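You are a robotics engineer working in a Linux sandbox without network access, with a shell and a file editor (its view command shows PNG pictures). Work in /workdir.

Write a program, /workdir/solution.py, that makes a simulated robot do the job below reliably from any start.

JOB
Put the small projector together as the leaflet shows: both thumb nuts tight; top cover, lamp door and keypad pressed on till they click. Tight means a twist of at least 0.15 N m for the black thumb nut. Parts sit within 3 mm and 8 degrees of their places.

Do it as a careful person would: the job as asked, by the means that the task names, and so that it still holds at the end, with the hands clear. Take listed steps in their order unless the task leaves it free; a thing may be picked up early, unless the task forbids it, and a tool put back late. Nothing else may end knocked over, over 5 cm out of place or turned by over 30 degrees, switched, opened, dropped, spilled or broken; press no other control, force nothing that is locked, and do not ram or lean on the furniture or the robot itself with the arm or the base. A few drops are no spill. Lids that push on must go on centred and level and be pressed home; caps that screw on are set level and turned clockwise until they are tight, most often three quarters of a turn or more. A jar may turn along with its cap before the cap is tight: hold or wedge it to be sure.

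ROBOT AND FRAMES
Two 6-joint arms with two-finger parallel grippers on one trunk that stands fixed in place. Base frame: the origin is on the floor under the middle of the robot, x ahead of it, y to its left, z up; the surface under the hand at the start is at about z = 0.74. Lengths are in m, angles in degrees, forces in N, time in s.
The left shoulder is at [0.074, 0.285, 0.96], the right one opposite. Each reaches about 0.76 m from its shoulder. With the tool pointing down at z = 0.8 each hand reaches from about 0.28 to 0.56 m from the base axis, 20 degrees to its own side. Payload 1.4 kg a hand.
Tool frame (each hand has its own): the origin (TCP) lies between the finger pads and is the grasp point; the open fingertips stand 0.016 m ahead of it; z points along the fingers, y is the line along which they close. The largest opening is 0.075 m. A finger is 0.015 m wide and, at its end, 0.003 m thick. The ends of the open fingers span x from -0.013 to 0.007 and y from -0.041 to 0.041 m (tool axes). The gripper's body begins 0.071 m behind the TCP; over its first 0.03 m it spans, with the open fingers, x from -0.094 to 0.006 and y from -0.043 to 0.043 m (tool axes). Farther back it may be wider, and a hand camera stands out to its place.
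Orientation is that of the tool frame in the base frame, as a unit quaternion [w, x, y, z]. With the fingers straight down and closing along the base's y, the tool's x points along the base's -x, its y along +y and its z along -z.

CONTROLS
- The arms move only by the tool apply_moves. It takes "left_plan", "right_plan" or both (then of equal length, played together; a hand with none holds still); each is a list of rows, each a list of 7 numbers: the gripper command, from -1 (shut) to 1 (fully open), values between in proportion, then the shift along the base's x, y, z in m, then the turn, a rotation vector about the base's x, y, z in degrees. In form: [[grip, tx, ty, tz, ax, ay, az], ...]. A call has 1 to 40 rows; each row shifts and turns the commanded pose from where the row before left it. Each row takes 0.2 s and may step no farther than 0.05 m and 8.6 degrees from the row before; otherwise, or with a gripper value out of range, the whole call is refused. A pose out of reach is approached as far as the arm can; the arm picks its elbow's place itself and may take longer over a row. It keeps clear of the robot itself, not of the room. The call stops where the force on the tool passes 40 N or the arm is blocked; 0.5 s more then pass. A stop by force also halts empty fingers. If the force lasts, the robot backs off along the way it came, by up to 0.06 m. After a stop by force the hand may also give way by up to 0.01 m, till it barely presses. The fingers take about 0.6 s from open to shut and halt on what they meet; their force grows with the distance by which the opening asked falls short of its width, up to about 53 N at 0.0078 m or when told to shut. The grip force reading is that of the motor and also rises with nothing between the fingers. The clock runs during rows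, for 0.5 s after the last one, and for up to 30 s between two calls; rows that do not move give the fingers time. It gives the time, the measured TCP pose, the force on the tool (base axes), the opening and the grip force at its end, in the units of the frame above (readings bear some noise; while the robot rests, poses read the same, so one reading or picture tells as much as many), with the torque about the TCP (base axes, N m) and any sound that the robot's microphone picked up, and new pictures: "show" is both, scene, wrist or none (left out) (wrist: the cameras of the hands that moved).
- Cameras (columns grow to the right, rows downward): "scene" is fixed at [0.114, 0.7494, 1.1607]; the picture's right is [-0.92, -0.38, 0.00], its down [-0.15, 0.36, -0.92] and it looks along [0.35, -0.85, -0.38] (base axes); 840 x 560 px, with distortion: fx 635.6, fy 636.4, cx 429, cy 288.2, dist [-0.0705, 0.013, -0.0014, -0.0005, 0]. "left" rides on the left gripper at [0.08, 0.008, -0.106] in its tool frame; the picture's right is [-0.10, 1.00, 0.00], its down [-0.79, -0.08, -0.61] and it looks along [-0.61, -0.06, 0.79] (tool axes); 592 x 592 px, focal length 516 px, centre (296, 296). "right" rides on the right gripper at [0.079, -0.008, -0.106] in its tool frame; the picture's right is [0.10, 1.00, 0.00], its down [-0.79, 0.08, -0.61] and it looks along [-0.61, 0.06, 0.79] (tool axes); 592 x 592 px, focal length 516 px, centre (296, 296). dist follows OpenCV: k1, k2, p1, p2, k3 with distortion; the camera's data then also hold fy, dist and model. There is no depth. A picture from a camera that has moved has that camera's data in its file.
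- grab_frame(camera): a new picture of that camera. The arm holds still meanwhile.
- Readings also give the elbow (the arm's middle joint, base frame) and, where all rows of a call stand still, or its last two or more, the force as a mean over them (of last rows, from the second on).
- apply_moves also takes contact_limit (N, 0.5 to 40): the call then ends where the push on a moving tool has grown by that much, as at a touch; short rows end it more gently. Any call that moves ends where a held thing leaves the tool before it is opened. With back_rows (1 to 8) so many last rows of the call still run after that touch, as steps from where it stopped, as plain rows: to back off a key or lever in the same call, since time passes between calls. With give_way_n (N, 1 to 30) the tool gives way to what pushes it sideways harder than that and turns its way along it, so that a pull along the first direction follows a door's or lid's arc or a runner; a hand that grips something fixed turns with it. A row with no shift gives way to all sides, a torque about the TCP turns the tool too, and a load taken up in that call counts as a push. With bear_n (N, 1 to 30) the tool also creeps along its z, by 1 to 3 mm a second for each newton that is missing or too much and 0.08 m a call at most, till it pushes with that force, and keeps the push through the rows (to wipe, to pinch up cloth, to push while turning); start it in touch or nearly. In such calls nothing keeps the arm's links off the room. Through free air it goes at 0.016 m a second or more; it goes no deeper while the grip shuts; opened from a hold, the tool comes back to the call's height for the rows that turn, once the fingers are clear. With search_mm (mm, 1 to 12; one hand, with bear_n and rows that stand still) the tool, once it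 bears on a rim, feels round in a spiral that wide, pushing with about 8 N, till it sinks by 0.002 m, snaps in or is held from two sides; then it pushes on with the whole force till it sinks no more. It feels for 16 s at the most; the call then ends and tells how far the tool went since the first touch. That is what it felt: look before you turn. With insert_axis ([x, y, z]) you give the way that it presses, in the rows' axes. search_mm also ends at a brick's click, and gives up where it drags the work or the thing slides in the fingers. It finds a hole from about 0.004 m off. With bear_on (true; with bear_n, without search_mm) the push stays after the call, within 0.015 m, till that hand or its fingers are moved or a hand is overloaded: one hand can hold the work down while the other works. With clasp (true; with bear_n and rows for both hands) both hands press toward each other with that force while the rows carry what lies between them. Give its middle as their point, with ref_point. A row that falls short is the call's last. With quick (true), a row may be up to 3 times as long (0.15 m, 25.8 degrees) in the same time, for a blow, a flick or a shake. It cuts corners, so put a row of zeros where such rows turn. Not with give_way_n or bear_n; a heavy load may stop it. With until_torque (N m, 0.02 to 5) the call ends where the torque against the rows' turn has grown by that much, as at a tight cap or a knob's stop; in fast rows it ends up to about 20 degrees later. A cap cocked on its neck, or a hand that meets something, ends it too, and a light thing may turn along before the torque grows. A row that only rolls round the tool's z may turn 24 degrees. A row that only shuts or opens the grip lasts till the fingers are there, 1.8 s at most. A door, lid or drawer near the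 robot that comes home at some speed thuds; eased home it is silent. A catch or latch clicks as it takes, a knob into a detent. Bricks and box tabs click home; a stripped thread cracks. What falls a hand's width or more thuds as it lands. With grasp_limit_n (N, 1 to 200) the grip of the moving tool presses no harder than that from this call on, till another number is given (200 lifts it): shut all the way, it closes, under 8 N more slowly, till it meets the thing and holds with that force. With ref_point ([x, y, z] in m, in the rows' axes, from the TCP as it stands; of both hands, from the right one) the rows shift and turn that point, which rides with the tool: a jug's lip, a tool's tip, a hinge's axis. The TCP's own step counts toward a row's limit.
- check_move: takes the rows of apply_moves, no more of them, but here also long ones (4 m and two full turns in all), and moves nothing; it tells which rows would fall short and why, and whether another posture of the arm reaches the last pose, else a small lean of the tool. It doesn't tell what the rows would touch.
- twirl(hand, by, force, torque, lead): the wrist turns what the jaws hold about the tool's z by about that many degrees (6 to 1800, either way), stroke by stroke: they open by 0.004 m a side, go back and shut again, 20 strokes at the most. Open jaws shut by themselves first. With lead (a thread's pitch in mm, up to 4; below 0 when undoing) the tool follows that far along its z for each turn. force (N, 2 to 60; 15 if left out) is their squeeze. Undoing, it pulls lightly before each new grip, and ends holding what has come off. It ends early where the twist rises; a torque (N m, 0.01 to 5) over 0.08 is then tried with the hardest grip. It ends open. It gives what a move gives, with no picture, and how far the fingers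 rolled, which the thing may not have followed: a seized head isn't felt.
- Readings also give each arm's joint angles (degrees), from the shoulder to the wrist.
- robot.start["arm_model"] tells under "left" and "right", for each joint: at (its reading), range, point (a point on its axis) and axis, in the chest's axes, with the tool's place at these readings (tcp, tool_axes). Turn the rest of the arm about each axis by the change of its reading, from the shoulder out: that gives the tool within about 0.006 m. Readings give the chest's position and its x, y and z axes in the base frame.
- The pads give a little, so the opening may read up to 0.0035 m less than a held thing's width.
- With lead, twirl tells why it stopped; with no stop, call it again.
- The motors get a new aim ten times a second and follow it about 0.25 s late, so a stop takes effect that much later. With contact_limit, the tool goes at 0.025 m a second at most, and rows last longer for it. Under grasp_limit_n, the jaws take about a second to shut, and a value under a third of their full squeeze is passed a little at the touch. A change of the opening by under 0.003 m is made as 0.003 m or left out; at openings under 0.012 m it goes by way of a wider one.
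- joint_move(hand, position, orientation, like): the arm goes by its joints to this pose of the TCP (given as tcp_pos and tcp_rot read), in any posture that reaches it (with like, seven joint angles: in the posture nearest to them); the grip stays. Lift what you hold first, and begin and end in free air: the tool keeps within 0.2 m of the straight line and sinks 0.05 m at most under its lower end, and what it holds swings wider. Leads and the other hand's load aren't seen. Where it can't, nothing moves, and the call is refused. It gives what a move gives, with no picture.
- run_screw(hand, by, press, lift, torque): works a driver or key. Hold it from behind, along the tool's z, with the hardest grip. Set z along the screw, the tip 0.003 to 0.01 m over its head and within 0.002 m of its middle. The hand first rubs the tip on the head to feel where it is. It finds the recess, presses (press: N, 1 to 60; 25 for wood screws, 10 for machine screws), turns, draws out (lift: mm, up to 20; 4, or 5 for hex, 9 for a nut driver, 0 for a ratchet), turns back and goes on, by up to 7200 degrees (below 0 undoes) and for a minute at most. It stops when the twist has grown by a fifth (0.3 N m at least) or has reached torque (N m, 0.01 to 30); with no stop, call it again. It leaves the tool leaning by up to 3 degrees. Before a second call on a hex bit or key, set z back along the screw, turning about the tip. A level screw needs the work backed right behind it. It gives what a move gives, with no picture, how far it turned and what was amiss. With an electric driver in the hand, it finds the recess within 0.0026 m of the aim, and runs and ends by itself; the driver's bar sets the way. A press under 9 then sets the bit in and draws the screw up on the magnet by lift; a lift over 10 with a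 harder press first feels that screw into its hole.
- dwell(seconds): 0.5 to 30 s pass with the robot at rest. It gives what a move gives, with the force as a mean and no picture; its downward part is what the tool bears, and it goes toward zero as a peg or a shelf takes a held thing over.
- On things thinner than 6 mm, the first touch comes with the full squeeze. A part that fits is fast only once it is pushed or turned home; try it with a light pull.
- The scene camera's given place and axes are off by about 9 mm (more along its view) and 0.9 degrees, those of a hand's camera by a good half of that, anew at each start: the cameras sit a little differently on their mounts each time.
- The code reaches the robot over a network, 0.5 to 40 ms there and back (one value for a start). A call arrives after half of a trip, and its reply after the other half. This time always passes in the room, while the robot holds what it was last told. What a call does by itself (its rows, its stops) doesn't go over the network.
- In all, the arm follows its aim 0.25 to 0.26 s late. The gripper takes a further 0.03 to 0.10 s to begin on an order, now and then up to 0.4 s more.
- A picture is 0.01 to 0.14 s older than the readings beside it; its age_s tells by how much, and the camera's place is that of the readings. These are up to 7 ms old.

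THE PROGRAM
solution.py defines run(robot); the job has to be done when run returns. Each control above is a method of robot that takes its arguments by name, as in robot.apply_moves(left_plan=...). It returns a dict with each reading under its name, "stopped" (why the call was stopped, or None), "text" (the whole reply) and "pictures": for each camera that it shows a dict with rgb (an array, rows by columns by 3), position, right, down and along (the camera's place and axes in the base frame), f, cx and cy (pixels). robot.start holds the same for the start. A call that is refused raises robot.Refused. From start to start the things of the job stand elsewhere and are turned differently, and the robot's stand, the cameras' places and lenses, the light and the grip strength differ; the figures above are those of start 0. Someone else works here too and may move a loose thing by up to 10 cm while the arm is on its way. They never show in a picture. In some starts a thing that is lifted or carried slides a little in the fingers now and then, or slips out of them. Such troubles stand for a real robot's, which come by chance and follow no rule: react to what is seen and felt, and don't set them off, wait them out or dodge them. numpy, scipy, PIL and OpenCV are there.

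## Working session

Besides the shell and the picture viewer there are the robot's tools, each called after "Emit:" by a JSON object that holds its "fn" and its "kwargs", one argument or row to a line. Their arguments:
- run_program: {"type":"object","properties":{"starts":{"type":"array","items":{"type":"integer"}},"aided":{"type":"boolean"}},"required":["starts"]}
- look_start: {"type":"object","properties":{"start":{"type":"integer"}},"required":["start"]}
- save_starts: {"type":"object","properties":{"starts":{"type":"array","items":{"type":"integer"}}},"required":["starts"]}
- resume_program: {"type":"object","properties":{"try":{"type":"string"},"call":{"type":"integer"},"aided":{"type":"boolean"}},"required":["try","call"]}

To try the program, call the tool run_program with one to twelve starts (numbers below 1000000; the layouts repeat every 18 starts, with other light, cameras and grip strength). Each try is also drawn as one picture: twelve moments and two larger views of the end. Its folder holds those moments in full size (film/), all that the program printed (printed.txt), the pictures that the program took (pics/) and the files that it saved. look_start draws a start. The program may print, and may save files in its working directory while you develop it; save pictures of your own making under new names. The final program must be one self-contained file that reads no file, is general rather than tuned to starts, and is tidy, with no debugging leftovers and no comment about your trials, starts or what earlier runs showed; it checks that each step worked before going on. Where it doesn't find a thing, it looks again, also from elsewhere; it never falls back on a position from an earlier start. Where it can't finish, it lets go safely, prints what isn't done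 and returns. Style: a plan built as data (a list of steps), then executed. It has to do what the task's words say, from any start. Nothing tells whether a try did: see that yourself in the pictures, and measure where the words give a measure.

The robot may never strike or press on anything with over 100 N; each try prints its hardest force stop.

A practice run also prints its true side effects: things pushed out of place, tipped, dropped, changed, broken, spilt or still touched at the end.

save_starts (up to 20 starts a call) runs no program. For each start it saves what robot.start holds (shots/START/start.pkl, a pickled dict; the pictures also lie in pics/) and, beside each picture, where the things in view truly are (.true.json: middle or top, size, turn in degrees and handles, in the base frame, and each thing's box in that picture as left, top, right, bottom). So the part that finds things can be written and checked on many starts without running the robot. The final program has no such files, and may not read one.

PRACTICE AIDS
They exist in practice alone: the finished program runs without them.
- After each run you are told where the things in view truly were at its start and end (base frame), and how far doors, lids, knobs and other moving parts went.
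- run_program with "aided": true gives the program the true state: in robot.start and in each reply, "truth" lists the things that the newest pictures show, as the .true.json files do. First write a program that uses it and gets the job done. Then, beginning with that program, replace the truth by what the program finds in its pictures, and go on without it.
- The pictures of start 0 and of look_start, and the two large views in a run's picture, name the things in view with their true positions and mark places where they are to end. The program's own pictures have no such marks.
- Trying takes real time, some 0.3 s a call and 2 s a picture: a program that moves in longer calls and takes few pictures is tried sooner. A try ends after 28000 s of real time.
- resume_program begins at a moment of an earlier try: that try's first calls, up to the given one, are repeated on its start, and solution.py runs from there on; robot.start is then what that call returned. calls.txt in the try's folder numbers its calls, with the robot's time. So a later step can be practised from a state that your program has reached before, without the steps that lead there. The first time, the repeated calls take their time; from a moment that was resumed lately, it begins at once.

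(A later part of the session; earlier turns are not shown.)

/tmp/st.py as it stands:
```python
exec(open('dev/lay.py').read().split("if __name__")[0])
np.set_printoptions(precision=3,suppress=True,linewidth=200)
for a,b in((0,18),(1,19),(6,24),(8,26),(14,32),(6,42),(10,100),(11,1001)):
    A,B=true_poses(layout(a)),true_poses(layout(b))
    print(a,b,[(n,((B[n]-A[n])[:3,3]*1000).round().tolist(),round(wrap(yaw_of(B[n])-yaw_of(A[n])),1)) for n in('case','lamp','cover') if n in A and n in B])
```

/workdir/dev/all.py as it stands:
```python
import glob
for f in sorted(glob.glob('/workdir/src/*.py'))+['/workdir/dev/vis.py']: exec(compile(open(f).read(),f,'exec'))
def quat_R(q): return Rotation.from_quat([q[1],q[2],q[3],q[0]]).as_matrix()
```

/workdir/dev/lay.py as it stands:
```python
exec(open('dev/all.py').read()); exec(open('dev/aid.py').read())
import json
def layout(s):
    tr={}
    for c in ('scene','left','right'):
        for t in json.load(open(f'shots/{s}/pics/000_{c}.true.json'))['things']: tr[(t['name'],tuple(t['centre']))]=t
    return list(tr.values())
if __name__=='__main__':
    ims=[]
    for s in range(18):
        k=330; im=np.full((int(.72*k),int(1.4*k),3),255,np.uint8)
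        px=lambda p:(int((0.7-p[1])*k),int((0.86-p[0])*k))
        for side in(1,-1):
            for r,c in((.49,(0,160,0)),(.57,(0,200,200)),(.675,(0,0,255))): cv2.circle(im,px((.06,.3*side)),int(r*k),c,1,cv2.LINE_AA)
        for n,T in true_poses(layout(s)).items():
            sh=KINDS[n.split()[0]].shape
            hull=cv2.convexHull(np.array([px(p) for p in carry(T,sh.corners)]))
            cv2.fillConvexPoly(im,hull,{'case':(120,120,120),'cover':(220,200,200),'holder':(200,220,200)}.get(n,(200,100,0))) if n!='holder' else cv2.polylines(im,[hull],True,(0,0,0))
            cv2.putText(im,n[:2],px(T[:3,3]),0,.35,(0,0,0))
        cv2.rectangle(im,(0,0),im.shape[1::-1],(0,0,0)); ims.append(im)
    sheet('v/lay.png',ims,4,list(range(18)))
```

```bash
cd /workdir && grep -n "STEP 18" runs/041_start407/trace.txt; sed -n '645,692p' runs/041_start407/trace.txt | cut -c1-230; cat dev/st.py
```

```text
671:1744.6 STEP 18 put on the top cover call 1198
1680.5     closed 22.0 25.7
1682.4     stroke 65 0.00 (0,) [6, 6, 5] [ 0.2  0.2 -3.1 -0.2  0.5 -0. ] 6.5 0.05 22.0
1685.5     see#203 case 0.93/0.93/335 d0.5,0.1 | holder 0.93/0.89/115 d0.2,0.0 | nut 1 0.93/0.91/124 d0.0,0.0 | nut 2 0.95/0.93/109 d0.0,0.0
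1690.7     settled [-0.4  1.   1.3  0.1  0.1  0.1] 5s
1692.4     closed 21.1 31.3
1694.1     stroke 64 0.01 (0,) [6, 5, 8] [ 0.1 -1.4 -3.9 -0.4  0.3 -0. ] 6.8 0.08 20.7
1697.1     see#204 case 0.94/0.94/337 d1.0,0.1 | holder 0.95/0.92/114 d0.8,0.0 | nut 1 0.89/0.83/124 d0.0,0.0 | nut 2 0.95/0.93/108 d0.0,0.0
1699.2     settled [-0.9  0.1  0.8  0.   0.1 -0. ] 2s
1700.9     closed 21.9 30.8
1702.6     stroke 65 0.00 (0,) [5, 8, 7] [-0.6 -1.9 -4.4 -0.3  0.4 -0. ] 7.1 0.07 21.9
1705.5     see#205 case 0.94/0.94/328 d0.6,0.2 | holder 0.92/0.90/109 d0.9,0.1 | nut 1 0.93/0.90/127 d0.1,0.1 | nut 2 0.94/0.92/104 d0.1,0.0
1707.7     settled [-0.3  0.9  1.8  0.1 -0.3 -0.1] 2s
1709.2     closed 21.5 26.2
1711.0     stroke 64 0.01 (0,) [8, 7, 8] [ 0.5  0.4 -3.8 -0.2  0.2 -0. ] 6.9 0.08 21.1
1713.8     see#206 case 0.92/0.91/333 d0.7,0.2 | holder 0.94/0.90/107 d0.4,0.0 | nut 1 0.89/0.85/127 d0.0,0.0 | nut 2 0.95/0.95/101 d0.1,0.0
1716.1     settled [-1.1  0.6  1.  -0.   0.2  0. ] 2s
1717.6     closed 21.7 26.3
1719.5     stroke 65 0.01 (0,) [7, 8, 8] [ 0.5 -1.9 -3.7 -0.1  0.3 -0. ] 6.9 0.08 21.7
1722.3     see#207 case 0.93/0.93/327 d0.9,0.1 | holder 0.95/0.93/104 d0.4,0.1 | nut 1 0.90/0.86/128 d0.0,0.0 | nut 2 0.93/0.92/101 d0.1,0.0
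1727.7     settled [ 0.9 -2.5 -1.1 -0.2 -0.1 -0.2] 5s
1729.3     closed 21.7 30.8
1731.2     stroke 63 0.27 (0,) [7, 8, 8] [-0.  -0.4 -2.1  0.1  0.2  0. ] 6.2 0.34 21.5
1734.0     see#208 case 0.93/0.93/341 d0.6,0.1 | holder 0.95/0.91/107 d0.3,0.1 | nut 1 0.90/0.86/124 d0.1,0.0 | nut 2 0.94/0.91/98 d0.1,0.0
1737.8     settled [ 0.1  0.2  1.7 -0.2 -0.2  0.3] 4s
1739.3     closed 21.3 25.8
1741.4     stroke 22 0.42 (1,) [7, 8, 8] [-0.5 -1.3 -5.  -0.3  0.1 -0. ] 5.6 0.49 20.7
1744.6 STEP 18 put on the top cover call 1198
1748.7     scan#209 right video:2.1 mains:1.4 case:2.4 nut 1:1.5 holder:2.8 lamp:2.1 wheel:2.3 fan:2.1 spacer 1:1.8 ballast:2.0 blower:2.5 optics:1.9 | missing 0
1751.4     scan#210 right video:2.1 case:2.4 lamp:2.1 holder:2.8 blower:2.5 wheel:2.3 fan:2.1 | missing 0
1751.4   PICK cover right at [625.5 151.1] tilt 56 w 17 
1756.7     see#211 cover 0.75/0.66/443 d2.0,0.2 | keypad 0.91/0.88/96 d1.0,0.1
1760.3     settled [ 0.1 -0.8 -0.5  0.1 -0.1 -0. ] 4s
1762.0     descended [ 0.3 -0.5  2.5  0.2 -0.3  0. ]
1762.9     closed 16.5 53.2
1763.8     see#212 cover 0.47/0.46/94 d2.0,0.5 | keypad 0.19/0.17/373 d0.6,0.0 REJ
1763.8   SET cover [ 496. -552.] 15 lean 0
1775.1     see#213 cover~ 0.46/0.46/123 d7.9,4.8
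1778.7     settled [-1.8  0.8 -2.5  0.1  0.3 -0.2] 4s
1780.7     descended [-4.7  1.5 -6.7 -0.2  2.2 -0.8]
1780.7   BLOCK 2100
1780.7   TROUBLE the top cover does not come down to the bench
1780.7   RECOVER None
1782.0     see#214 cover 0.44/0.47/112 d0.5,0.3
1782.0   TROUBLE there is no room for the top cover
1782.0   RECOVER None
1783.5     see#215 cover~ 0.45/0.41/115 d0.4,0.2
1783.5   TROUBLE there is no room for the top cover
1783.5   RECOVER None
# helpers: state('35.37',4) -> job restored offline
exec(open('/workdir/dev/show.py').read().split("if __name__")[0])
import io,zlib
class Dummy:
    Refused=RuntimeError
def state(run,i):
    r,s=run.split('.'); d=pickle.load(open(f'/workdir/runs/{int(r):03d}_start{s}/state{i}.pkl','rb'))
    class Up(pickle.Unpickler):
        def persistent_load(s,p): return Dummy() if p[0]=='robot' else globals()[p[1]] if p[0]=='cls' else KINDS[p[1]] if p[0]=='kind' else KINDS[p[1]].shape
    j=Up(io.BytesIO(zlib.decompress(d['job']))).load(); b=j.bench
    b.points=b.CORNER+np.moveaxis(np.indices(b.SIZE),0,-1)*b.CELL; b.ground=np.dstack([b.points,np.full(b.SIZE,BENCH)]).reshape(-1,3)
    j.view=next(iter(j.lookouts.values()))
    j.world['case'].shape=Shape(case_solids(min(12,sum(t.fitted for t in j.world.known()))))
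    return j
np.set_printoptions(precision=1,suppress=True,linewidth=220)
```

```bash
cd /workdir && cat src/h_plan.py
```

```text
# ------------------------------------------------- choosing grips and routes

# x, y and the height of the fingertips on the part, direction of closing, width (mm), and a cost
GRIPS = {
    "wheel": [(0, 0, 30, 0, 44, 0), (0, 0, 30, 90, 8, 0.8)],
    "optics": [(0, y, 20, 0, 56, cost) for y, cost in ((-6, 0), (4, 0.5), (15, 2), (-16, 1))] + [(0, 9.3, 35.5, 90, 24, 1.5)],
    "fan": [(0, 0, 34, 0, 50, 0), (0, 0, 34, 90, 15, 0.8), (-17, 0, 34, 90, 15, 2)],
    "lamp": [(0, 0, 36.5, 0, 8, 0.2), (0, 0, 21, 90, 46, 0), (0, 0, 21, 0, 46, 0.3),
             (0, -16, 24, 0, 46, 2), (16, 0, 24, 90, 46, 2)],
    "ballast": [(0, 0, 22, 0, 56, 0), (0, 0, 20, 90, 12, 0.5)],
    "blower": [(x, 0, 6.5, 90, 46, (x / 12) ** 2) for x in (-9, 0, 9, 16)],
    "mains": [(0, 0, 9, 90, 26, 0), (0, 0, 16.5, 0, 27.4, 5), (0, -9, 14, 0, 21.6, 3)],
    "filter": [(0, 0, 27, 0, 50, 0), (0, 0, 28, 90, 10, 0.8)],
    "speaker": [(0, 0, 17, 0, 36, 0), (0, 0, 17, 90, 12, 0.8)],
    "spacer": [(0, 0, 14, 0, 12, 0)],
    "video": [(0, 0, 6, 90, 23.4, 0), (0, 0, 6, 0, 24, 0.5)],
    "nut": [(0, 0, 10, 0, 22.4, 0)],
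    "keypad": [(0, 0, 6.8, 90, 31, 0), (0, 0, 6.8, 0, 49, 0.3)],
    "door": [(0, 0, 10.2, 90, 6.8, 0), (0, 0, 10.2, 0, 30.4, 0.5)],
    "cover": [(30, 61.5, 33, 90, 27, 0), (-46, -66.5, 33, 90, 17, 0.5), (-88.5, -34, 33, 0, 33, 1), (78.5, 35, 33, 0, 53, 1)],
    "case": [(x, s * 73.5, 13, 90, 3, abs(x) / 80) for x in (-75, -40, -10, 20, 75) for s in BOTH if (x, s) != (20, -1)]
            + [(s * 103.5, y, 13, 0, 3, 1) for y in (-50, 6) for s in BOTH],
}
PEGS = {"mains": [(27, 11, 11, angle, 13.4, 3) for angle in range(30, 200, 15)]}
TILTS = (-20, -10, 0, 10, 18, 25, 32, 38, 44, 50, 56, 62)
FINGERTIP = np.array([0.0, 0.0, 0.016])
FINGER_END = np.mgrid[-5:8:2, 0:1, 2:17:2].reshape(3, -1).T / 1000
TIGHT_ROOM = 0.0025
HOP = 3.0
YAWS = np.arange(0, 360, 15)


class Grip:
    """The tool's pose in a part's frame, the width between the fingers, a cost, and how the hand stands before it shuts."""

    def __init__(self, G, width, cost=0.0, approach=None):
        self.G, self.width, self.cost, self.approach = G, width, cost, approach or self

    def opening(self, room):
        return float(np.clip(self.width + 2 * room, 0.0125, FULL_OPENING))

    def clearance(self, relief, T):
        return relief.clearance(carry(T @ self.G, gripper_points(self.opening(TIGHT_ROOM))))

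    def roomiest(self, relief, T):
        """The opening that leaves the fingers most room between the part and whatever stands behind them."""
        openings = np.array([self.opening(room) for room in (0.0018, TIGHT_ROOM, 0.0035, 0.0045, 0.0065)])
        spare = np.array([relief.clearance(carry(T @ self.G, gripper_points(opening))) for opening in openings])
        return float(openings[spare == spare.max()].mean() if spare.any() else openings[1])

    def bite(self, relief, opening):
        """The share of a finger's end that would be inside the part if the fingers were only so far apart."""
        pads = [carry(self.G, FINGER_END + (0, side * opening / 2, 0)) for side in BOTH]
        return min(np.mean(pad[:, 2] < relief.layers[0][relief.cells(pad)]) for pad in pads)


def upright_grip(spot, yaw, tilt, width, cost):
    R = tool_turn(yaw, tilt)
    tip = np.asarray(spot, float) + (0, 0, 6 * abs(np.sin(np.radians(tilt))))
    tip[:2] += rz(yaw)[:2, 0] * 5 * np.sin(np.radians(tilt))
    return Grip(pose(tip / 1000 - R @ FINGERTIP, R), width / 1000, cost)


def grip_ways(kind, table=GRIPS):
    """Spot, yaw, width and cost of the grips on an upright part, but for those that its symmetry repeats."""
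    ways = (90, -90) if KINDS[kind].symmetry == 1 else (90,)
    return [(np.array([x, y, z], float), angle + way, width, cost) for x, y, z, angle, width, cost in table.get(kind, ()) for way in ways]


@functools.cache
def own_relief(kind):
    return Relief([(KINDS[kind].shape, np.eye(4))], ground=0.0)


@functools.cache
def grips_of(kind):
    grips = [upright_grip(spot, yaw, tilt, width, cost) for spot, yaw, width, cost in grip_ways(kind) for tilt in TILTS]
    return [grip for grip in grips if grip.clearance(own_relief(kind), np.eye(4))]


def askew(kind, grip, angle):
    """The grip with a hand that comes at the part from an angle; None if that would not take hold."""
    own, pivot = own_relief(kind), flat(*carry(grip.G, FINGERTIP * 0.6))
    G = pivot @ flat(0, 0, 0, angle) @ inv(pivot) @ grip.G
    wider = (Grip(G, width) for width in np.arange(grip.width, 0.069, 0.002))
    approach = next((way for way in wider if way.clearance(own, np.eye(4)) > 1), grip)
    if approach.width > grip.width + 0.001 and approach.bite(own, grip.width * 0.8) > 0.2:
        return Grip(grip.G, grip.width, grip.cost + 1 + abs(angle) / 10, approach)


@functools.cache
def far_grips(kind):
    """Grips for a long reach or a tight spot: high on the part and, where it has flat sides, short and askew."""
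    own, grips, flat_sides = own_relief(kind), [], KINDS[kind].symmetry != ROUND and kind not in LARGE
    ways = [(*way, flat_sides) for way in grip_ways(kind)] + [(*way, False) for way in grip_ways(kind, PEGS)]
    for (spot, yaw, width, cost, sided), tilt in itertools.product(ways, (0, 15, 28, 37, *range(44, 69, 2))):
        for short in range(0, 1 + 15 * sided, 5):
            higher = (upright_grip(spot - rz(yaw)[:, 0] * short + (0, 0, lift), yaw, tilt, width, cost + 0.5 + short / 7 + lift / 4)
                      for lift in range(13))
            grip = next((grip for grip in higher if grip.clearance(own, np.eye(4)) > 1), None)
            if grip and grip.bite(own, grip.width - 0.003) > 0.28:
                grips += [grip] + [askew(kind, grip, angle) for angle in (-27, -20, -10, 10, 20, 27) if sided]
    return [grip for grip in grips if grip]


def lying_grips(kind, rest):
    """Grips on a part that is not upright; with those that come steeply from its top it can be stood up."""
    up, corners, grips = rest[2, :3], KINDS[kind].shape.solids[0].corners, []
    across = np.cross(up, (0, 0, 1)) / length(up[:2]) if length(up[:2]) > 0.01 else np.array([1.0, 0, 0])
    top, middle = np.cross(across, up), corners.mean(0)
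    ways = [(across, top, tilt) for tilt in (-40, -20, 0, 20, 34, 40, 45, 50, 56)] + [(top, across, tilt) for tilt in (-40, -20, 0, 20, 40)]
    if is_upturned(rest):
        ways = [(*axes, tilt) for axes in ((across, top), (top, across)) for tilt in (-56, -50, -44, -20, 0, 20, 44, 50, 56)]
    for closing, behind, tilt in ways:
        z = -np.cos(np.radians(tilt)) * up - np.sin(np.radians(tilt)) * behind
        tip = middle + (0, 0, 0.2 * np.ptp(corners[:, 2]) * (behind[2] > 0.5 and tilt > 30))
        height = max(carry(rest, middle)[2] - 0.005, 0.0017) + 0.007 * abs(z @ behind)
        tip += up * (height - carry(rest, tip)[2])
        for way in BOTH:
            R = np.c_[np.cross(way * closing, z), way * closing, z]
            grips.append(Grip(pose(tip - R @ FINGERTIP, R), float(np.ptp(corners @ closing))))
    return [grip for grip in grips if grip.width < 0.068]


def is_upturned(T):
    return lean_of(T) > 135


def on_edge(kind, grip):
    """The pose, as near to upright as the hand allows, in which a part held so stands on an edge; None if it would fall back."""
    corners, bare = KINDS[kind].shape.corners, Relief([], 0.0)
    for angle in range(0, 96 if KINDS[kind].size[0] < 0.06 else 76, 3):
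        for R in (turn(grip.G[:3, 1] * angle * way) for way in BOTH):
            edge = corners[(corners @ R[2]).argmin()]
            T = pose(edge * (1, 1, 0) - R @ edge, R)
            if grip.clearance(bare, raised(T, -0.003 * (angle > 0))) and abs(tilt_of(T @ grip.G)) < 66:
                return T
    return None


def copies(kind, T):
    """The poses in which a part looks as it does at T."""
    count = KINDS[kind].symmetry
    return np.array([T @ flat(0, 0, 0, 360 * k / count) for k in range(count)])


def strain(arm, T):
    """Costs for how awkward true tool poses are for the arm; infinite where they are out of reach."""
    x = arm.eye.numbers
    read = T @ inv(arm.eye.mount @ twisted(np.eye(4), x[12:18]) @ arm.eye.fingers)
    true = posture_of(arm.side, read)
    read[..., :3, 3] -= x[7:10] / 1000
    posture = posture_of(arm.side, read)
    spares = [LONGEST - np.hypot(way[1], np.maximum(-way[2], way[2] + 0.05)) for way in (posture, true)]
    spare = np.minimum(*spares)
    q = np.moveaxis(joints_at(arm.side, posture), 0, -1) - x[:6]
    room = np.minimum(q - JOINT_LOW, JOINT_HIGH - q).min(-1)
    rear = np.minimum(T[..., 0, :3] @ CAMERA_SPOT, T[..., 0, :3] @ MOTOR_SPOT) + T[..., 0, 3]
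    cost = (2 * np.maximum(0, 1 - spare / 0.04) ** 2 + np.maximum(0, 4 - spare / 0.0027) + np.maximum(0, 1 - room / 15)
            + np.maximum(0, 0.26 - posture[1]) / 0.05 + (np.maximum(0, np.abs(posture[4]) - 20) / 25) ** 2)
    return np.where((spares[0] > 0) & (spare > -0.005) & (room > 3) & (rear > 0.228) & (posture[1] > 0.16), cost, np.inf)


def tilt_of(T):
    """How far tool poses are tilted toward their camera's side."""
    return -np.degrees(np.arcsin(np.clip(T[..., 2, 0], -1, 1)))


def bench_cost(arm, T):
    return strain(arm, T) + (tilt_of(T) / 55) ** 2


def seat_cost(arm, kind, T):
    """Costs for tool poses that put a part into its place; a nut needs an upright hand that can turn."""
    cost = strain(arm, T) + ((tilt_of(T) + 3) / (13 if kind == "cover" else 17)) ** 2
    if kind != "nut":
        return cost
    stroke = np.max([strain(arm, T @ flat(0, 0, 0, angle)) for angle in (-50, 50)], 0)
    return np.where(np.abs(tilt_of(T)) < 2.5, cost + stroke, np.inf)


def swing_of(arm, T):
    """The angles between which the hand can roll about its own axis from a pose."""
    angles = np.arange(-240, 241, 5)
    blocked = strain(arm, T @ np.array([flat(0, 0, 0, angle) for angle in angles])) > 3.5
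    return angles[blocked & (angles <= 0)].max(initial=-240) + 15, angles[blocked & (angles >= 0)].min(initial=240) - 15


def cheapest(bounds, extra, most=400):
    """The index at which bounds plus a costly extra is least, and that sum."""
    best, least = None, np.inf
    order = np.argsort(bounds, axis=None)[:most]
    for index in zip(*np.unravel_index(order, bounds.shape)):
        if bounds[index] >= least:
            break
        value = bounds[index] + extra(*index)
        if value < least:
            best, least = index, value
    return best, least


def spots_for(kind, room, bench, rest=np.eye(4), step=0.024):
    """Poses on the bench in a stance, by places and yaws, and how far each keeps from what is in the way."""
    every = round(step / bench.CELL)
    places = bench.points[::every, ::every][room[::every, ::every] > 0.004]
    places = places[np.min([np.hypot(*(places - shoulder(side)[:2]).T) for side in SIDES.values()], 0) < 0.62]
    poses = np.array([[flat(0, 0, BENCH, yaw) for yaw in YAWS]] * len(places)).reshape(-1, len(YAWS), 4, 4)
    poses[..., :2, 3] = places[:, None]
    foot = np.unique(carry(rest, box_points(KINDS[kind].shape, 0.012))[:, :2].round(5), axis=0)
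    turned = np.array([foot @ rz(yaw)[:2, :2].T for yaw in YAWS])
    return poses @ rest, np.array([room[bench.cells(turned + place)].min(1) for place in places]).reshape(-1, len(YAWS))


def grip_options(job, kind, T, relief, far=False, shunned=()):
    """The cost, the arm, the grip and the part's pose as that grip sees it, for each way to take a part at T."""
    lying, options = lean_of(T) > 45, []
    starts = T[None] if lying else copies(kind, T)
    grips = lying_grips(kind, stance_of(kind, T)) if lying else far_grips(kind) if far else grips_of(kind)
    for arm, grip in itertools.product(job.arms.values(), grips):
        tools = starts @ grip.approach.G
        repeats = sum((np.abs(tools - tool).max((1, 2)) < 0.1) * 2.5 for tool in shunned)
        index, cost = cheapest(bench_cost(arm, tools) + grip.cost + repeats,
                               lambda k: SQUEEZE_COST[grip.approach.clearance(relief, starts[k])])
        if index:
            options.append((cost, arm, grip, starts[index]))
    return sorted(options, key=lambda option: option[0])


def grip_cost(job, kind, T, relief, far=False):
    return min((option[0] for option in grip_options(job, kind, T, relief, far)), default=np.inf)


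class Route:
    """The ways of a thing to its goals: straight, or by way of free spots where it is gripped anew."""

    def __init__(self, job, thing, goals, final, reserved=()):
        """With reserved, a scene that is yet to come about, the thing is only to be moved out of its way."""
        self.job, self.thing, self.goals, self.final = job, thing, goals, final
        scene = scene_of(t for t in job.world.known(thing) if not t.rides_with(thing))
        self.scene, self.relief, self.spots_only = scene + list(reserved), Relief(scene), bool(reserved)
        self.around_goal, self.later = (Relief(reserved), Relief(self.scene)) if reserved else (self.relief, self.relief)
        self.hands = [(arm, grip) for arm in job.arms.values() for grip in grips_of(thing.sort)]
        self.lying, self.rest = lean_of(thing.T) > 45, stance_of(thing.sort, thing.T)
        self.spots = self.beds = None

    def to_goal(self, arm, grip):
        """The best goal for a thing held so, and its cost."""
        index, cost = cheapest(self.final(arm, self.goals @ grip.G),
                               lambda k: SQUEEZE_COST[grip.clearance(self.around_goal, self.goals[k])], 40)
        return index and self.goals[index], cost

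    def free_spots(self, rest):
        """Poses on the bench in a stance, and costs for how crowded they are."""
        bench, topple = self.job.bench, 0.025 * (self.thing.sort in SLIM)
        poses, margins = spots_for(self.thing.sort, np.minimum(bench.room(self.scene), bench.room() - topple), bench, rest)
        roomy = margins.max(1) > 0.016
        return poses[roomy], np.where(margins > 0.016, 1.5 * np.maximum(0, 1 - margins / 0.05) ** 2, np.inf)[roomy]

    def study_spots(self):
        """For each free spot, the cost of going on from there with each hand and grip."""
        self.spots, crowding = self.free_spots(np.eye(4))
        count = self.thing.kind.symmetry
        costs = np.stack([bench_cost(arm, self.spots @ grip.G) for arm, grip in self.hands], -1)
        gripping = np.array([grip.cost for _, grip in self.hands])
        ahead = np.array([self.to_goal(*hand)[1] for hand in self.hands])
        for _ in range(2):
            self.onward = (costs + gripping + ahead).reshape(len(costs), count, len(YAWS) // count, len(self.hands))
            remaining = np.tile(self.onward.min((1, 3)), count) + crowding + HOP
            ahead = np.minimum(ahead, (costs + remaining[..., None]).min((0, 1), initial=np.inf))
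        self.remaining = remaining + 1.5 * self.thing.hops

    def to_stand(self, arm, grip):
        """The best free spot on which to stand a thing held so, and the cost of the whole way from there."""
        stand = on_edge(self.thing.sort, grip) if is_upturned(self.rest) else np.eye(4)
        if stand is None:
            return None, np.inf
        if self.spots is None:
            self.study_spots()
        poses, hand = self.spots @ stand, Grip(grip.G, FULL_OPENING) if is_upturned(self.rest) else grip

        def squeezes(place, yaw):
            onward = self.onward[place, :, yaw % self.onward.shape[2]]
            turned = self.spots[place, yaw % self.onward.shape[2]::self.onward.shape[2]]
            cost = SQUEEZE_COST[hand.clearance(self.relief, poses[place, yaw])]
            if np.isfinite(cost):
                cost += cheapest(onward, lambda k, m: SQUEEZE_COST[self.hands[m][1].clearance(self.later, turned[k])], 12)[1]
            return cost - onward.min()

        index, cost = cheapest(bench_cost(arm, poses @ grip.G) + self.remaining, squeezes, 80)
        return index and poses[index], cost + lean_of(stand) / 10

    def study_beds(self):
        """For each free spot, the cost of standing the thing up with each hand and grip after it has been laid there."""
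        self.beds, crowding = self.free_spots(self.rest)
        hands = [(arm, grip, self.to_stand(arm, grip)[1]) for arm in self.job.arms.values()
                 for grip in lying_grips(self.thing.sort, self.rest) if grip.G[2, 2] < -0.5 or is_upturned(self.rest)]
        self.risers = [grip for _, grip, _ in hands]
        self.rising = np.stack([bench_cost(arm, self.beds @ grip.G) + cost + crowding + HOP for arm, grip, cost in hands], -1)
        self.rising[..., [not grip.clearance(Relief([]), raised(self.rest, BENCH)) for grip in self.risers]] = np.inf

    def to_bed(self, arm, grip):
        """The best free spot on which to lay a lying thing held so, and the cost of the whole way from there."""
        if self.beds is None:
            self.study_beds()

        def squeezes(*index):
            again = cheapest(self.rising[index], lambda k: SQUEEZE_COST[self.risers[k].clearance(self.relief, self.beds[index])], 6)[1]
            return SQUEEZE_COST[grip.clearance(self.relief, self.beds[index])] + again - self.rising[index].min()

        index, cost = cheapest(bench_cost(arm, self.beds @ grip.G) + self.rising.min(-1), squeezes, 100)
        return index and self.beds[index], cost

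    def to_spot(self, arm, grip):
        spot, cost = self.to_stand(arm, grip)
        return self.to_bed(arm, grip) if spot is None and self.lying else (spot, cost)

    def destination(self, arm, grip):
        """Where a thing held so should go next, whether that is a goal, and the cost."""
        goal, straight = (None, np.inf) if self.spots_only else self.to_goal(arm, grip)
        spot, roundabout = (None, np.inf) if straight < HOP + 1 else self.to_spot(arm, grip)
        return (goal, True, straight) if straight <= roundabout else (spot, False, roundabout)

    def first_grip(self, shunned=()):
        """The arm and grip with which to take the thing, its pose as that grip sees it, and the cost."""
        best = None, None, None, np.inf
        for far in (False, True):
            options = grip_options(self.job, self.thing.sort, self.thing.T, self.relief, far, shunned)
            for spots, (cost, arm, grip, start) in itertools.product((True,) if self.spots_only else (False, True), options):
                if cost + HOP * spots < best[3]:
                    total = cost + (self.to_spot if spots else self.to_goal)(arm, grip)[1]
                    best = (arm, grip, start, total) if total < best[3] else best
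            if best[3] < 8 or self.lying:
                break
        return best


def hooks(job, thing, shift, relief):
    """Costs, arms and poses in a thing's frame with which the shut fingertips can draw it by a shift."""
    own, hand = Relief([(thing.shape, thing.T)], BENCH + 0.003), gripper_points(0.0)
    ahead, aside = -shift / length(shift), np.cross(shift, (0, 0, 1)) / length(shift)
    tips = [thing.middle + (ahead * a + aside * b) / 1000 for a in range(-9, 46, 3) for b in range(-15, 16, 5)]
    ways = ([(tilt, 0, yaw) for tilt in (0, 25) for yaw in (-60, -25, 0, 25, 60)]
            + [(tilt, roll, 0) for tilt in (40, 50, 56, 60, 63, 66) for roll in (-90, 0, 90)])

    def resting(T):
        ends = carry(T, hand[hand[:, 2] > -0.03])
        return raised(T, np.max(own.layers[0][own.cells(ends)] - ends[:, 2]))

    for arm, (tilt, roll, yaw) in itertools.product(job.arms.values(), ways):
        out = thing.middle - shoulder(arm.side)
        R = tool_turn(np.degrees(np.arctan2(out[1], out[0])) + yaw, tilt) @ rz(roll)
        tools = np.array([resting(pose(tip - R @ FINGERTIP, R)) for tip in tips])
        drawn = flat(*shift) @ tools
        for T, end, tip, cost in zip(tools, drawn, tips, np.maximum(bench_cost(arm, tools), bench_cost(arm, drawn))):
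            hook = (resting(shifted(T, -0.012 * ahead)) - T)[2, 3] if np.isfinite(cost) else 0
            if hook > 0.0008 and all(relief.clearance(carry(P, hand)) for P in (T, end)):
                yield cost + 0.02 / min(hook, 0.008) + 60 * length(tip - thing.middle), arm, inv(thing.T) @ T


def best_rake(job, thing):
    """The arm, its pose in a thing's frame, and the shift by which to draw the thing out of a crowd or into reach; or None."""
    scene = scene_of(t for t in job.world.known(thing) if not t.rides_with(thing))
    relief, room, foot = Relief(scene), job.bench.room(scene), carry(thing.T, box_points(thing.shape, 0.012))

    def drawback(shift):
        margin = min(room[job.bench.cells(foot + shift * share)].min() for share in (0.5, 1))
        far = min(length((thing.middle + shift - shoulder(side))[:2]) for side in SIDES.values())
        return np.inf if margin < 0.004 else (0.02 / min(margin, 0.02) + max(0.0, far - 0.6) / 0.004
                                              + min(20, grip_cost(job, thing.sort, shifted(thing.T, shift), relief)))

    shifts = [(drawback(shift), shift) for shift in (rz(angle)[:, 0] * far for angle in YAWS for far in (0.02, 0.035))]
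    for cost, shift in sorted(shifts, key=lambda option: option[0])[:12]:
        best = min(hooks(job, thing, shift, relief), key=lambda option: option[0], default=None) if np.isfinite(cost) else None
        if best:
            return *best[1:], shift
    return None


def neighbour_of(job, thing):
    """The loose part that stands nearest to a thing, if it is near enough to keep the hands from it."""
    gap = lambda other: length(other.middle - thing.middle) - length(other.kind.size) / 2
    parts = [t for t in job.world.known(thing) if t.parent is None and t.name in SEATS and t.sort not in LARGE]
    return min((t for t in parts if gap(t) < 0.1), key=gap, default=None)


def seated_scene(T, before):
    """The case at T with all that goes into it before the named part."""
    names = list(SEATS)[:list(SEATS).index(before)]
    return [(KINDS["case"].shape, T)] + [(KINDS[name.split()[0]].shape, T @ SEATS[name].in_case) for name in names]


def work_costs(job, places):
    """For poses of the case, the summed cost of fitting all parts that are still loose."""
    total = np.zeros(len(places))
    loose = [job.world[name] for name in SEATS if not job.world[name].fitted]
    for thing in sorted(loose, key=lambda thing: thing.sort != "nut"):
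        relief, alive = Relief(seated_scene(np.eye(4), thing.name), ground=0.0), np.isfinite(total)
        seats = copies(thing.sort, SEATS[thing.name].in_case)[::3 if thing.kind.symmetry == ROUND else 1]
        least = np.full(alive.sum(), np.inf)
        for grip in grips_of(thing.sort):
            if not -15 < tilt_of(grip.G) < (1 if thing.sort == "nut" else 35):
                continue
            at_hand = thing.known and lean_of(thing.T) < 45
            fetch = {arm: min(HOP + 1.5, bench_cost(arm, copies(thing.sort, thing.T) @ grip.G).min() if at_hand else np.inf)
                     for arm in job.arms.values()}
            for seat in seats:
                squeeze = SQUEEZE_COST[grip.clearance(relief, seat)] + grip.cost
                for arm in fetch if np.isfinite(squeeze) else ():
                    least = np.minimum(least, seat_cost(arm, thing.sort, places[alive] @ (seat @ grip.G)) + squeeze + fetch[arm])
        total[alive] += np.minimum(least, 25)
        total[total > total.min() + 60] = np.inf
    return total


def in_the_way(thing, places, margin=0.02):
    """Whether a thing stands where the case would at each of these poses."""
    rim = np.unique(box_points(thing.shape, 0.03)[:, :2], axis=0)
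    rim = carry(thing.T, np.c_[rim, np.full(len(rim), thing.kind.middle[2])])
    local = (rim[:, :2] - places[..., None, :2, 3]) @ places[..., :2, :2]
    return np.any(np.all(np.abs(local) < KINDS["case"].size[:2] / 2 + margin, -1), -1)


def hemmed_in(job, thing, T):
    """Whether the case at T, with all that goes into it first, would keep the hands from a part that they can take now."""
    if thing.hops > 1 or length(thing.middle - T[:3, 3]) > 0.3:
        return False
    others, gone = job.world.known(thing), ["case", *itertools.takewhile(lambda name: name != thing.name, SEATS)]
    scenes = seated_scene(T, thing.name) + scene_of(t for t in others if t.name not in gone), scene_of(others)
    costs = (min(grip_cost(job, thing.sort, thing.T, relief, far) for far in (False, True)) for relief in map(Relief, scenes))
    return grip_cost(job, thing.sort, thing.T, Relief(scenes[0])) > 6 and next(costs) > next(costs) + 4


def best_case_place(job):
    """Where the case should stand for the work: its present pose, if moving it is not worth the trouble."""
    world, case = job.world, job.world["case"]
    others = [t for t in world.known(case) if t.parent is not case]
    fixed = [t for t in others if t.sort in ("holder", "cover", "leaflet")]
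    places, margins = spots_for("case", job.bench.room(scene_of(fixed)), job.bench, step=0.02)
    places, margins = places[margins > 0.018], margins[margins > 0.018]
    moving = np.min([bench_cost(arm, case.T @ grip.G) + bench_cost(arm, places @ grip.G) + grip.cost
                     for arm in job.arms.values() for grip in grips_of("case")
                     if np.isfinite(strain(arm, case.T @ grip.G))] + [np.full(len(places), np.inf)], 0)
    moving += HOP * (1 + case.hops) + np.maximum(0, 1 - margins / 0.04) * 2
    moving += sum(in_the_way(thing, places) * (HOP + 1) for thing in others if thing not in fixed)
    places, moving = places[np.isfinite(moving)], moving[np.isfinite(moving)]
    if case.parent is None:
        places, moving = np.concatenate([case.T[None], places]), np.r_[0, moving]
    return places[np.argmin(moving + work_costs(job, places))]


class Lookouts:
    """Tool poses high over the bench, their costs, and how well each shows each place on the bench."""

    def __init__(self, arm, view, places):
        poses = np.array([pose((x, y, z), tool_turn(np.degrees(np.arctan2(y - 0.3 * arm.side, x - 0.06)) + by, tilt))
                          for x in np.arange(0.28, 0.64, 0.07) for y in np.arange(-0.15, 0.56, 0.07) * arm.side
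                          for z in (0.92, 1.0) for by in range(-90, 91, 30) for tilt in (-20, -5, 10, 25)])
        costs = strain(arm, poses)
        self.poses, self.costs, self.places = poses[costs < 2.5], costs[costs < 2.5], places
        self.view, self.to_camera = view.without_colours(), inv(arm.eye.fingers)
        self.blind = cv2.dilate(np.pad(view.hidden, 1, constant_values=1).astype(np.uint8), disc(30))[1:-1, 1:-1]
        self.shown = np.array([self.shown_from(T) for T in self.poses], np.float32)

    def shown_from(self, T):
        camera = T @ self.to_camera
        column, row = np.clip(self.view.pixels(carry(inv(camera), self.places)), 0, np.array(self.view.size) - 1).astype(int).T
        sight = self.places - camera[:3, 3]
        distance = np.linalg.norm(sight, axis=1)
        return ((1 - self.blind[row, column]) * np.clip((0.65 - distance) / 0.2, 0, 1)
                * np.clip((-sight[:, 2] / distance - 0.42) / 0.25, 0, 1))

    def best(self, T, interest, puzzling, costs):
        """The index of the lookout that shows the most for the way to it from T, and that gain.

        Puzzling things, of which it is not known which way they face, should be seen from that side."""
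        gains = self.shown @ interest
        for thing in puzzling:
            sight = thing.middle - (self.poses @ self.to_camera)[:, :3, 3]
            side = np.abs(sight @ thing.T[:3, 1]) / np.linalg.norm(sight, axis=1)
            gains += 40 * side ** 2 * self.shown[:, np.linalg.norm(self.places - thing.middle, axis=1).argmin()]
        way = np.linalg.norm(self.poses[:, :3, 3] - T[:3, 3], axis=1) + 0.2 * np.linalg.norm(self.poses[:, :3, 0] - T[:3, 0], axis=1)
        gains /= 1 + 0.1 * costs + 0.5 * way
        return gains.argmax(), gains.max()
```

```bash
cd /workdir && python dev/show.py 41.407 209 211 212 213 214 215 -c=3 -z=0.75 "-box=(0,0,592,592)"; ls runs/041_start407 runs/041_start407/film | head -50
```

```text
runs/041_start407:
calls.txt
film
film.png
log.pkl
moves.pkl
pics
printed.txt
solution.py
state1.pkl
state10.pkl
state11.pkl
state12.pkl
state13.pkl
state14.pkl
state15.pkl
state16.pkl
state17.pkl
state18.pkl
state2.pkl
state3.pkl
state4.pkl
state5.pkl
state6.pkl
state7.pkl
state8.pkl
state9.pkl
trace.txt

runs/041_start407/film:
00_0s.png
01_61s.png
02_119s.png
03_186s.png
04_297s.png
05_456s.png
06_628s.png
07_817s.png
08_1014s.png
09_1247s.png
10_1537s.png
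11_1841s.png
```

View /workdir/v/s.jpg

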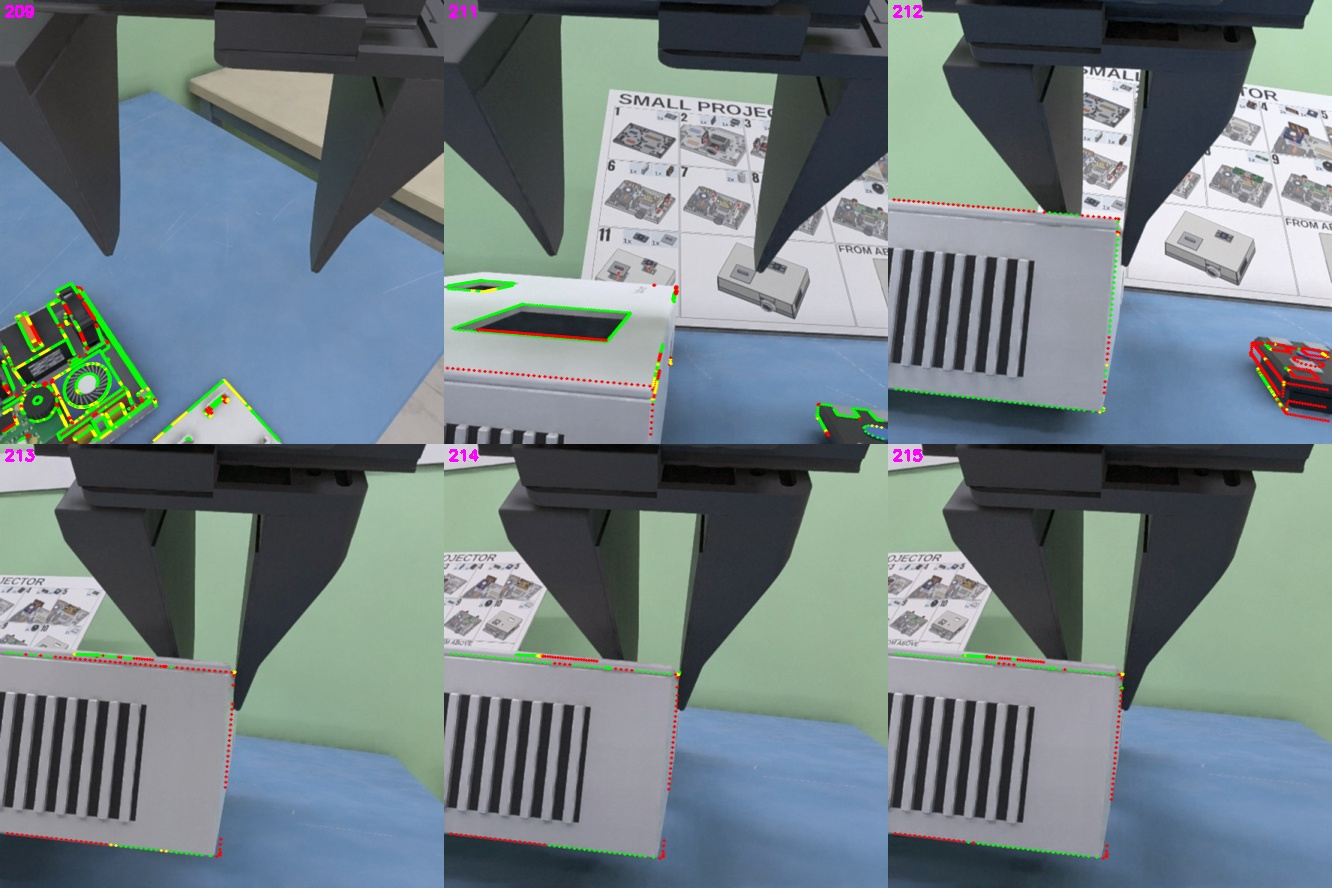

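```bash
cd /workdir && awk '/STEP 9 /,/STEP 10 /' runs/041_start407/trace.txt | cut -c1-190 | head -110
```

```text
 560.5 STEP 9 fit the filter call 388
 560.5   PICK filter right at [ 422.7 -269.2] tilt 18 w 10 
 566.2     see#79 case 0.92/0.87/338 d1.4,0.1 | holder 0.77/0.72/552 s12 d1.6,0.1 | filter 0.70/0.62/145 d1.0,0.1 | spacer 1 1.00/1.00/64 d0.5,0.1
 569.8     settled [-0.8  0.2 -0.7  0.   0.2 -0.1] 4s
 570.9     descended [-1.5  0.7 -0.7 -0.   0.1  0.1]
 572.2     closed 9.3 28.9
 573.0     see#80 filter~ 0.56/0.44/119 d5.5,1.7 | case 0.88/0.81/254 d1.0,0.1 | holder 0.69/0.68/592 s26 d1.2,0.1 | spacer 1 1.00/1.00/66 s12 d0.5,0.3
 573.0   INSERT filter right tilt 19
 578.5     see#81 filter 0.45/0.47/144 d0.1,0.3 | case 0.95/0.94/460 d0.9,0.0
 581.9     settled [-0.7  0.2 -1.2 -0.1  0.   0.2] 3s
 581.9     see#82 filter 0.59/0.45/114 d0.6,0.8 | case 0.90/0.88/377 s14 d2.4,0.4
 585.3     settled [-0.4 -0.  -1.4  0.1  0.2 -0.1] 3s
 587.3     felt False [ 0.3 -0.1 14.9 -0.1 -0.3  0.5] [-1.6, -0.3, 5.6] z 802.7
 587.3     see#83 filter 0.72/0.47/106 d0.3,0.3 | case 0.90/0.89/445 d0.4,0.0
 587.3     touches [ 0.7 -0.8  3.  -0.3 -0.3  0.4]
 589.2     see#84 filter 0.65/0.48/107 d0.2,0.2 | case 0.82/0.75/439 d1.1,0.1
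 592.5     settled [ 0.1  0.4  0.   0.3 -0.1 -0.1] 3s
 594.4     felt False [ 1.4 -0.6 13.5  0.  -0.4  0.3] [-2.0, -0.1, 6.4] z 802.5
 599.3     settled [ 0.3  0.1 -0.1  0.  -0.1  0.1] 3s
 601.2     felt False [ 0.4 -0.  13.2 -0.2 -0.3  0.1] [-10.9, -0.8, 4.7] z 802.2
 606.0     settled [-1.  -0.4  0.6 -0.1 -0.1  0.2] 3s
 607.9     felt False [ 0.4  0.9 13.3  0.1 -0.4  0.2] [-10.3, -1.1, 4.9] z 802.3
 609.6     see#85 filter 0.63/0.47/100 d0.2,0.2 | case 0.92/0.91/444 d1.0,0.1
 612.9     settled [-0.8 -0.7 -0.1  0.1  0.2 -0.1] 3s
 614.8     felt False [ 0.8 -0.3 13.6  0.2 -0.3  0.1] [-3.6, 0.0, 5.6] z 802.5
 619.5     settled [-0.3 -0.6 -0.1 -0.4 -0.1 -0. ] 3s
 621.5     felt False [-0.2  0.3 13.9  0.3 -0.2  0.1] [2.4, 0.8, 5.3] z 802.8
 626.2     settled [ 1.3  0.8  0.4 -0.1 -0.4 -0.1] 3s
 628.1     felt False [-0.7  0.3 13.5 -0.   0.   0.1] [0.3, -0.3, 6.4] z 802.4
 628.1     see#86 filter 0.65/0.48/103 d0.2,0.5 | case 0.87/0.86/456 d1.1,0.1
 628.1     touches [-0.9  1.7  2.8 -0.1 -0.5  0.2]
 630.1     see#87 filter 0.63/0.48/102 d0.1,0.1 | case 0.79/0.70/481 d1.0,0.1
 633.5     settled [ 0.2  0.7 -0.5  0.1 -0.   0.1] 3s
 635.4     felt False [-0.3 -0.8 14.1 -0.  -0.2 -0.1] [2.0, 0.8, 5.9] z 802.7
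 640.2     settled [ 0.  -0.2 -0.3  0.   0.1  0.1] 3s
 642.1     felt False [-0.7 -0.7 13.9 -0.1 -0.3  0.1] [0.8, -0.1, 6.0] z 802.5
 646.8     settled [-0.1 -0.4 -0.1 -0.  -0.  -0.3] 3s
 648.8     felt False [ 1.3  0.6 14.3  0.2 -0.4  0.4] [1.2, 0.5, 5.5] z 802.9
 650.5     see#88 filter 0.66/0.48/100 d0.0,0.2 | case 0.89/0.87/428 d0.7,0.0
 653.7     settled [ 1.6 -0.2  0.1 -0.   0.1 -0.3] 3s
 655.7     felt False [ 0.3 -0.8 13.8  0.2  0.2 -0. ] [-5.3, -0.2, 5.1] z 802.6
 660.6     settled [ 0.5 -2.3  0.6  0.2 -0.1 -0.2] 3s
 662.5     felt False [ 1.2 -0.8 13.3  0.3 -0.3  0.1] [-9.0, -1.4, 5.0] z 802.1
 667.3     settled [0.1 0.9 0.7 0.1 0.2 0.4] 3s
 669.2     felt False [-0.2 -1.4 14.  -0.1 -0.   0.2] [-0.3, 0.7, 6.0] z 802.7
 669.2     see#89 filter~ 0.73/0.68/108 d5.6,5.1 | case 0.88/0.85/418 d0.7,0.0
 669.2     touches [-6.8 -2.7  2.3 -0.8  4.8  1.5]
 671.5     see#90 filter 0.74/0.67/118 d0.5,0.3 | case 0.86/0.83/440 d0.7,0.0
 675.2     settled [-0.2  1.   0.5  0.1  0.1  0.3] 4s
 677.3     felt False [-1.2  0.6 10.3 -0.1  0.2  0.2] [3.7, -0.3, 4.8] z 800.6
 682.2     settled [ 0.3  1.2 -0.5  0.1  0.1  0.1] 3s
 684.3     felt False [-2.   0.7  8.9  0.   0.3  0.3] [-8.2, -0.9, 4.0] z 799.2
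 687.5     settled [-0.   0.2 -1.4  0.1  0.2  0.3] 2s
 689.7     felt False [-1.4 -0.2  9.4 -0.1  0.2  0.1] [-4.0, -0.6, 4.9] z 799.6
 691.4     see#91 filter~ 0.71/0.50/98 d2.2,2.6 | case 0.86/0.83/444 s8 d1.9,0.1
 695.0     settled [ 0.   0.3  0.6 -0.2  0.1 -0. ] 4s
 697.0     felt False [-0.1  0.3 11.6  0.  -0.1  0.1] [6.5, 0.5, 2.7] z 801.8
 701.7     settled [-0.3  0.3 -2.6  0.1 -0.1 -0.1] 3s
 703.6     felt False [ 0.3  1.2 10.5  0.1 -0.3  0.1] [3.6, 0.5, 5.5] z 800.6
 708.4     settled [-0.6 -0.9 -1.2  0.1  0.4  0.1] 3s
 710.4     felt False [-0.4 -1.1 10.4  0.1  0.4  0.4] [-9.8, -0.2, 5.3] z 800.6
 710.4     see#92 filter~ 0.62/0.45/108 d1.3,1.1 | case 0.84/0.80/372 d2.0,0.1
 710.4     touches [ 3.1 -1.8  0.6  0.3 -0.8  0.1]
 712.5     see#93 filter 0.64/0.40/115 d0.1,0.1 | case 0.75/0.61/418 s11 d1.7,0.1
 716.0     settled [ 0.5  1.1  2.7  0.  -0.1  0.4] 4s
 717.7     felt False [-1.  -1.4 11.  -0.2  0.1  0.2] [-6.2, -1.3, 3.4] z 801.0
 722.4     settled [ 0.9  0.7  1.  -0.2 -0.2 -0.1] 3s
 724.4     felt False [ 0.8  0.3 10.8  0.1 -0.2  0.2] [-0.2, 0.3, 4.2] z 800.8
 729.1     settled [ 0.6 -0.2  1.1 -0.2 -0.   0.3] 3s
 731.0     felt False [-0.8 -0.8 11.  -0.   0.2  0.2] [-1.1, 0.1, 5.3] z 801.0
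 732.8     see#94 filter~ 0.78/0.71/105 d4.5,3.2 | case 0.89/0.87/405 d0.7,0.1
 732.8   TROUBLE the filter does not go in
 732.8   RECOVER None
 734.5     see#95 filter~ 0.78/0.67/94 d0.1,0.1 | case 0.93/0.92/431 d0.4,0.1
 734.5   INSERT filter right tilt 24
 737.2     see#96 filter 0.66/0.46/108 d0.1,0.1 | case 0.95/0.93/391 d0.7,0.1
 742.2     settled [ 0.4 -0.3  1.3 -0.  -0.3  0.2] 5s
 742.2     see#97 filter~ 0.68/0.67/113 d10.9,13.0 | case 0.90/0.85/407 d0.7,0.1
 752.9       ! apply_moves {} {'right hand out of reach, approached as far as the arm can': "row 1 (row 1: the arm can't take that pose from this posture; short by 0.004 m and 1.0 degrees)"}
 752.9   TROUBLE row 1 (row 1: the arm can't take that pose from this posture; short by 0.004 m and 1.0 degrees)
 752.9   RECOVER None
 759.1     see#98 filter 0.72/0.40/114 d0.3,0.8 | case 0.92/0.89/524 d0.7,0.1
 759.1   SET filter [ 448. -528.] 165 lean 0
 764.3     see#99 filter 0.80/0.47/121 s9 d1.8,0.8 | holder 0.84/0.79/129 d0.6,0.1 | speaker 0.98/0.97/330 d0.3,0.1
 767.4     settled [ 0.7 -1.2  2.7 -0.3 -0.3  0.2] 3s
 769.3     descended [ 0.4  0.2 -4.7 -0.3 -0.1  0.2]
 772.6     see#100 holder 0.78/0.76/129 d0.9,0.1 | filter 0.98/0.97/179 d1.6,0.6 | speaker 0.96/0.95/97 d0.5,0.1
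 772.6   PICK filter right at [ 447.7 -526.5] tilt 18 w 10 
 775.5     see#101 holder 0.72/0.70/131 d0.1,0.0 | filter 0.94/0.93/177 d0.3,0.1 | speaker 0.96/0.93/168 d0.3,0.0
 780.7     settled [ 0.3  0.7 -0.6  0.1 -0.2  0.1] 5s
 781.8     descended [-0.6 -0.8 -0.7  0.1 -0.4 -0.2]
 783.1     closed 9.3 31.6
 783.9     see#102 filter 0.85/0.64/113 d0.1,0.5 | case 0.85/0.76/50 d0.2,0.0 | holder 0.73/0.57/156 d0.8,0.0 | speaker 0.98/0.96/330 d0.3,0.0
 783.9   INSERT filter right tilt 17
 790.1     see#103 filter 0.67/0.65/102 d1.2,0.9 | case 0.92/0.91/454 d1.8,0.2
 795.0     settled [-1.7 -1.  -3.1 -0.   0.3 -0.1] 5s
 795.0     see#104 filter 0.61/0.44/99 d0.1,0.1 | case 0.91/0.90/469 d0.3,0.0
 801.8     settled [-0.3 -0.   1.5  0.2  0.   0.1] 7s
 803.7     felt True [-0.5 -1.3  1.  -0.1  0.2  0.1] [-2.9, 0.0, 1.0] z 792.2
 808.5     see#105 case 0.87/0.85/514 d1.1,0.0 | filter 1.00/0.99/138 d0.5,0.4
 808.5     seated [-0.4 -0.   0.  -0.3  0.2 -0.1]
 808.5 STEP 10 fit the loudspeaker call 555
```

```bash
cd /workdir && grep -n -i "force\|STOP" runs/041_start402/trace.txt | cut -c1-220 | head -20
```

```text
39: 174.3       ! apply_moves {} {'stopped': 'stopped in row 5 (right hand): the held thing left the tool; the commanded pose is now the measured one'}
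40: 174.3   TROUBLE stopped in row 5 (right hand): the held thing left the tool; the commanded pose is now the measured one
112: 490.5       ! apply_moves {} {'stopped': 'stopped in row 34 (right hand): the force on the tool passed its limit at 40 N (the readings are from after the stop); the commanded pose is now the measured one'}
113: 490.5   TROUBLE stopped in row 34 (right hand): the force on the tool passed its limit at 40 N (the readings are from after the stop); the commanded pose is now the measured one
277:1038.2       ! apply_moves {} {'stopped': 'stopped in row 5 (right hand): the force on the tool passed its limit at 40 N (the readings are from after the stop); the commanded pose is now the measured one'}
278:1038.2   TROUBLE stopped in row 5 (right hand): the force on the tool passed its limit at 40 N (the readings are from after the stop); the commanded pose is now the measured one
422:1404.3       ! apply_moves {} {'stopped': 'stopped in row 3 (right hand): the held thing left the tool; the commanded pose is now the measured one'}
423:1404.3   TROUBLE stopped in row 3 (right hand): the held thing left the tool; the commanded pose is now the measured one
```

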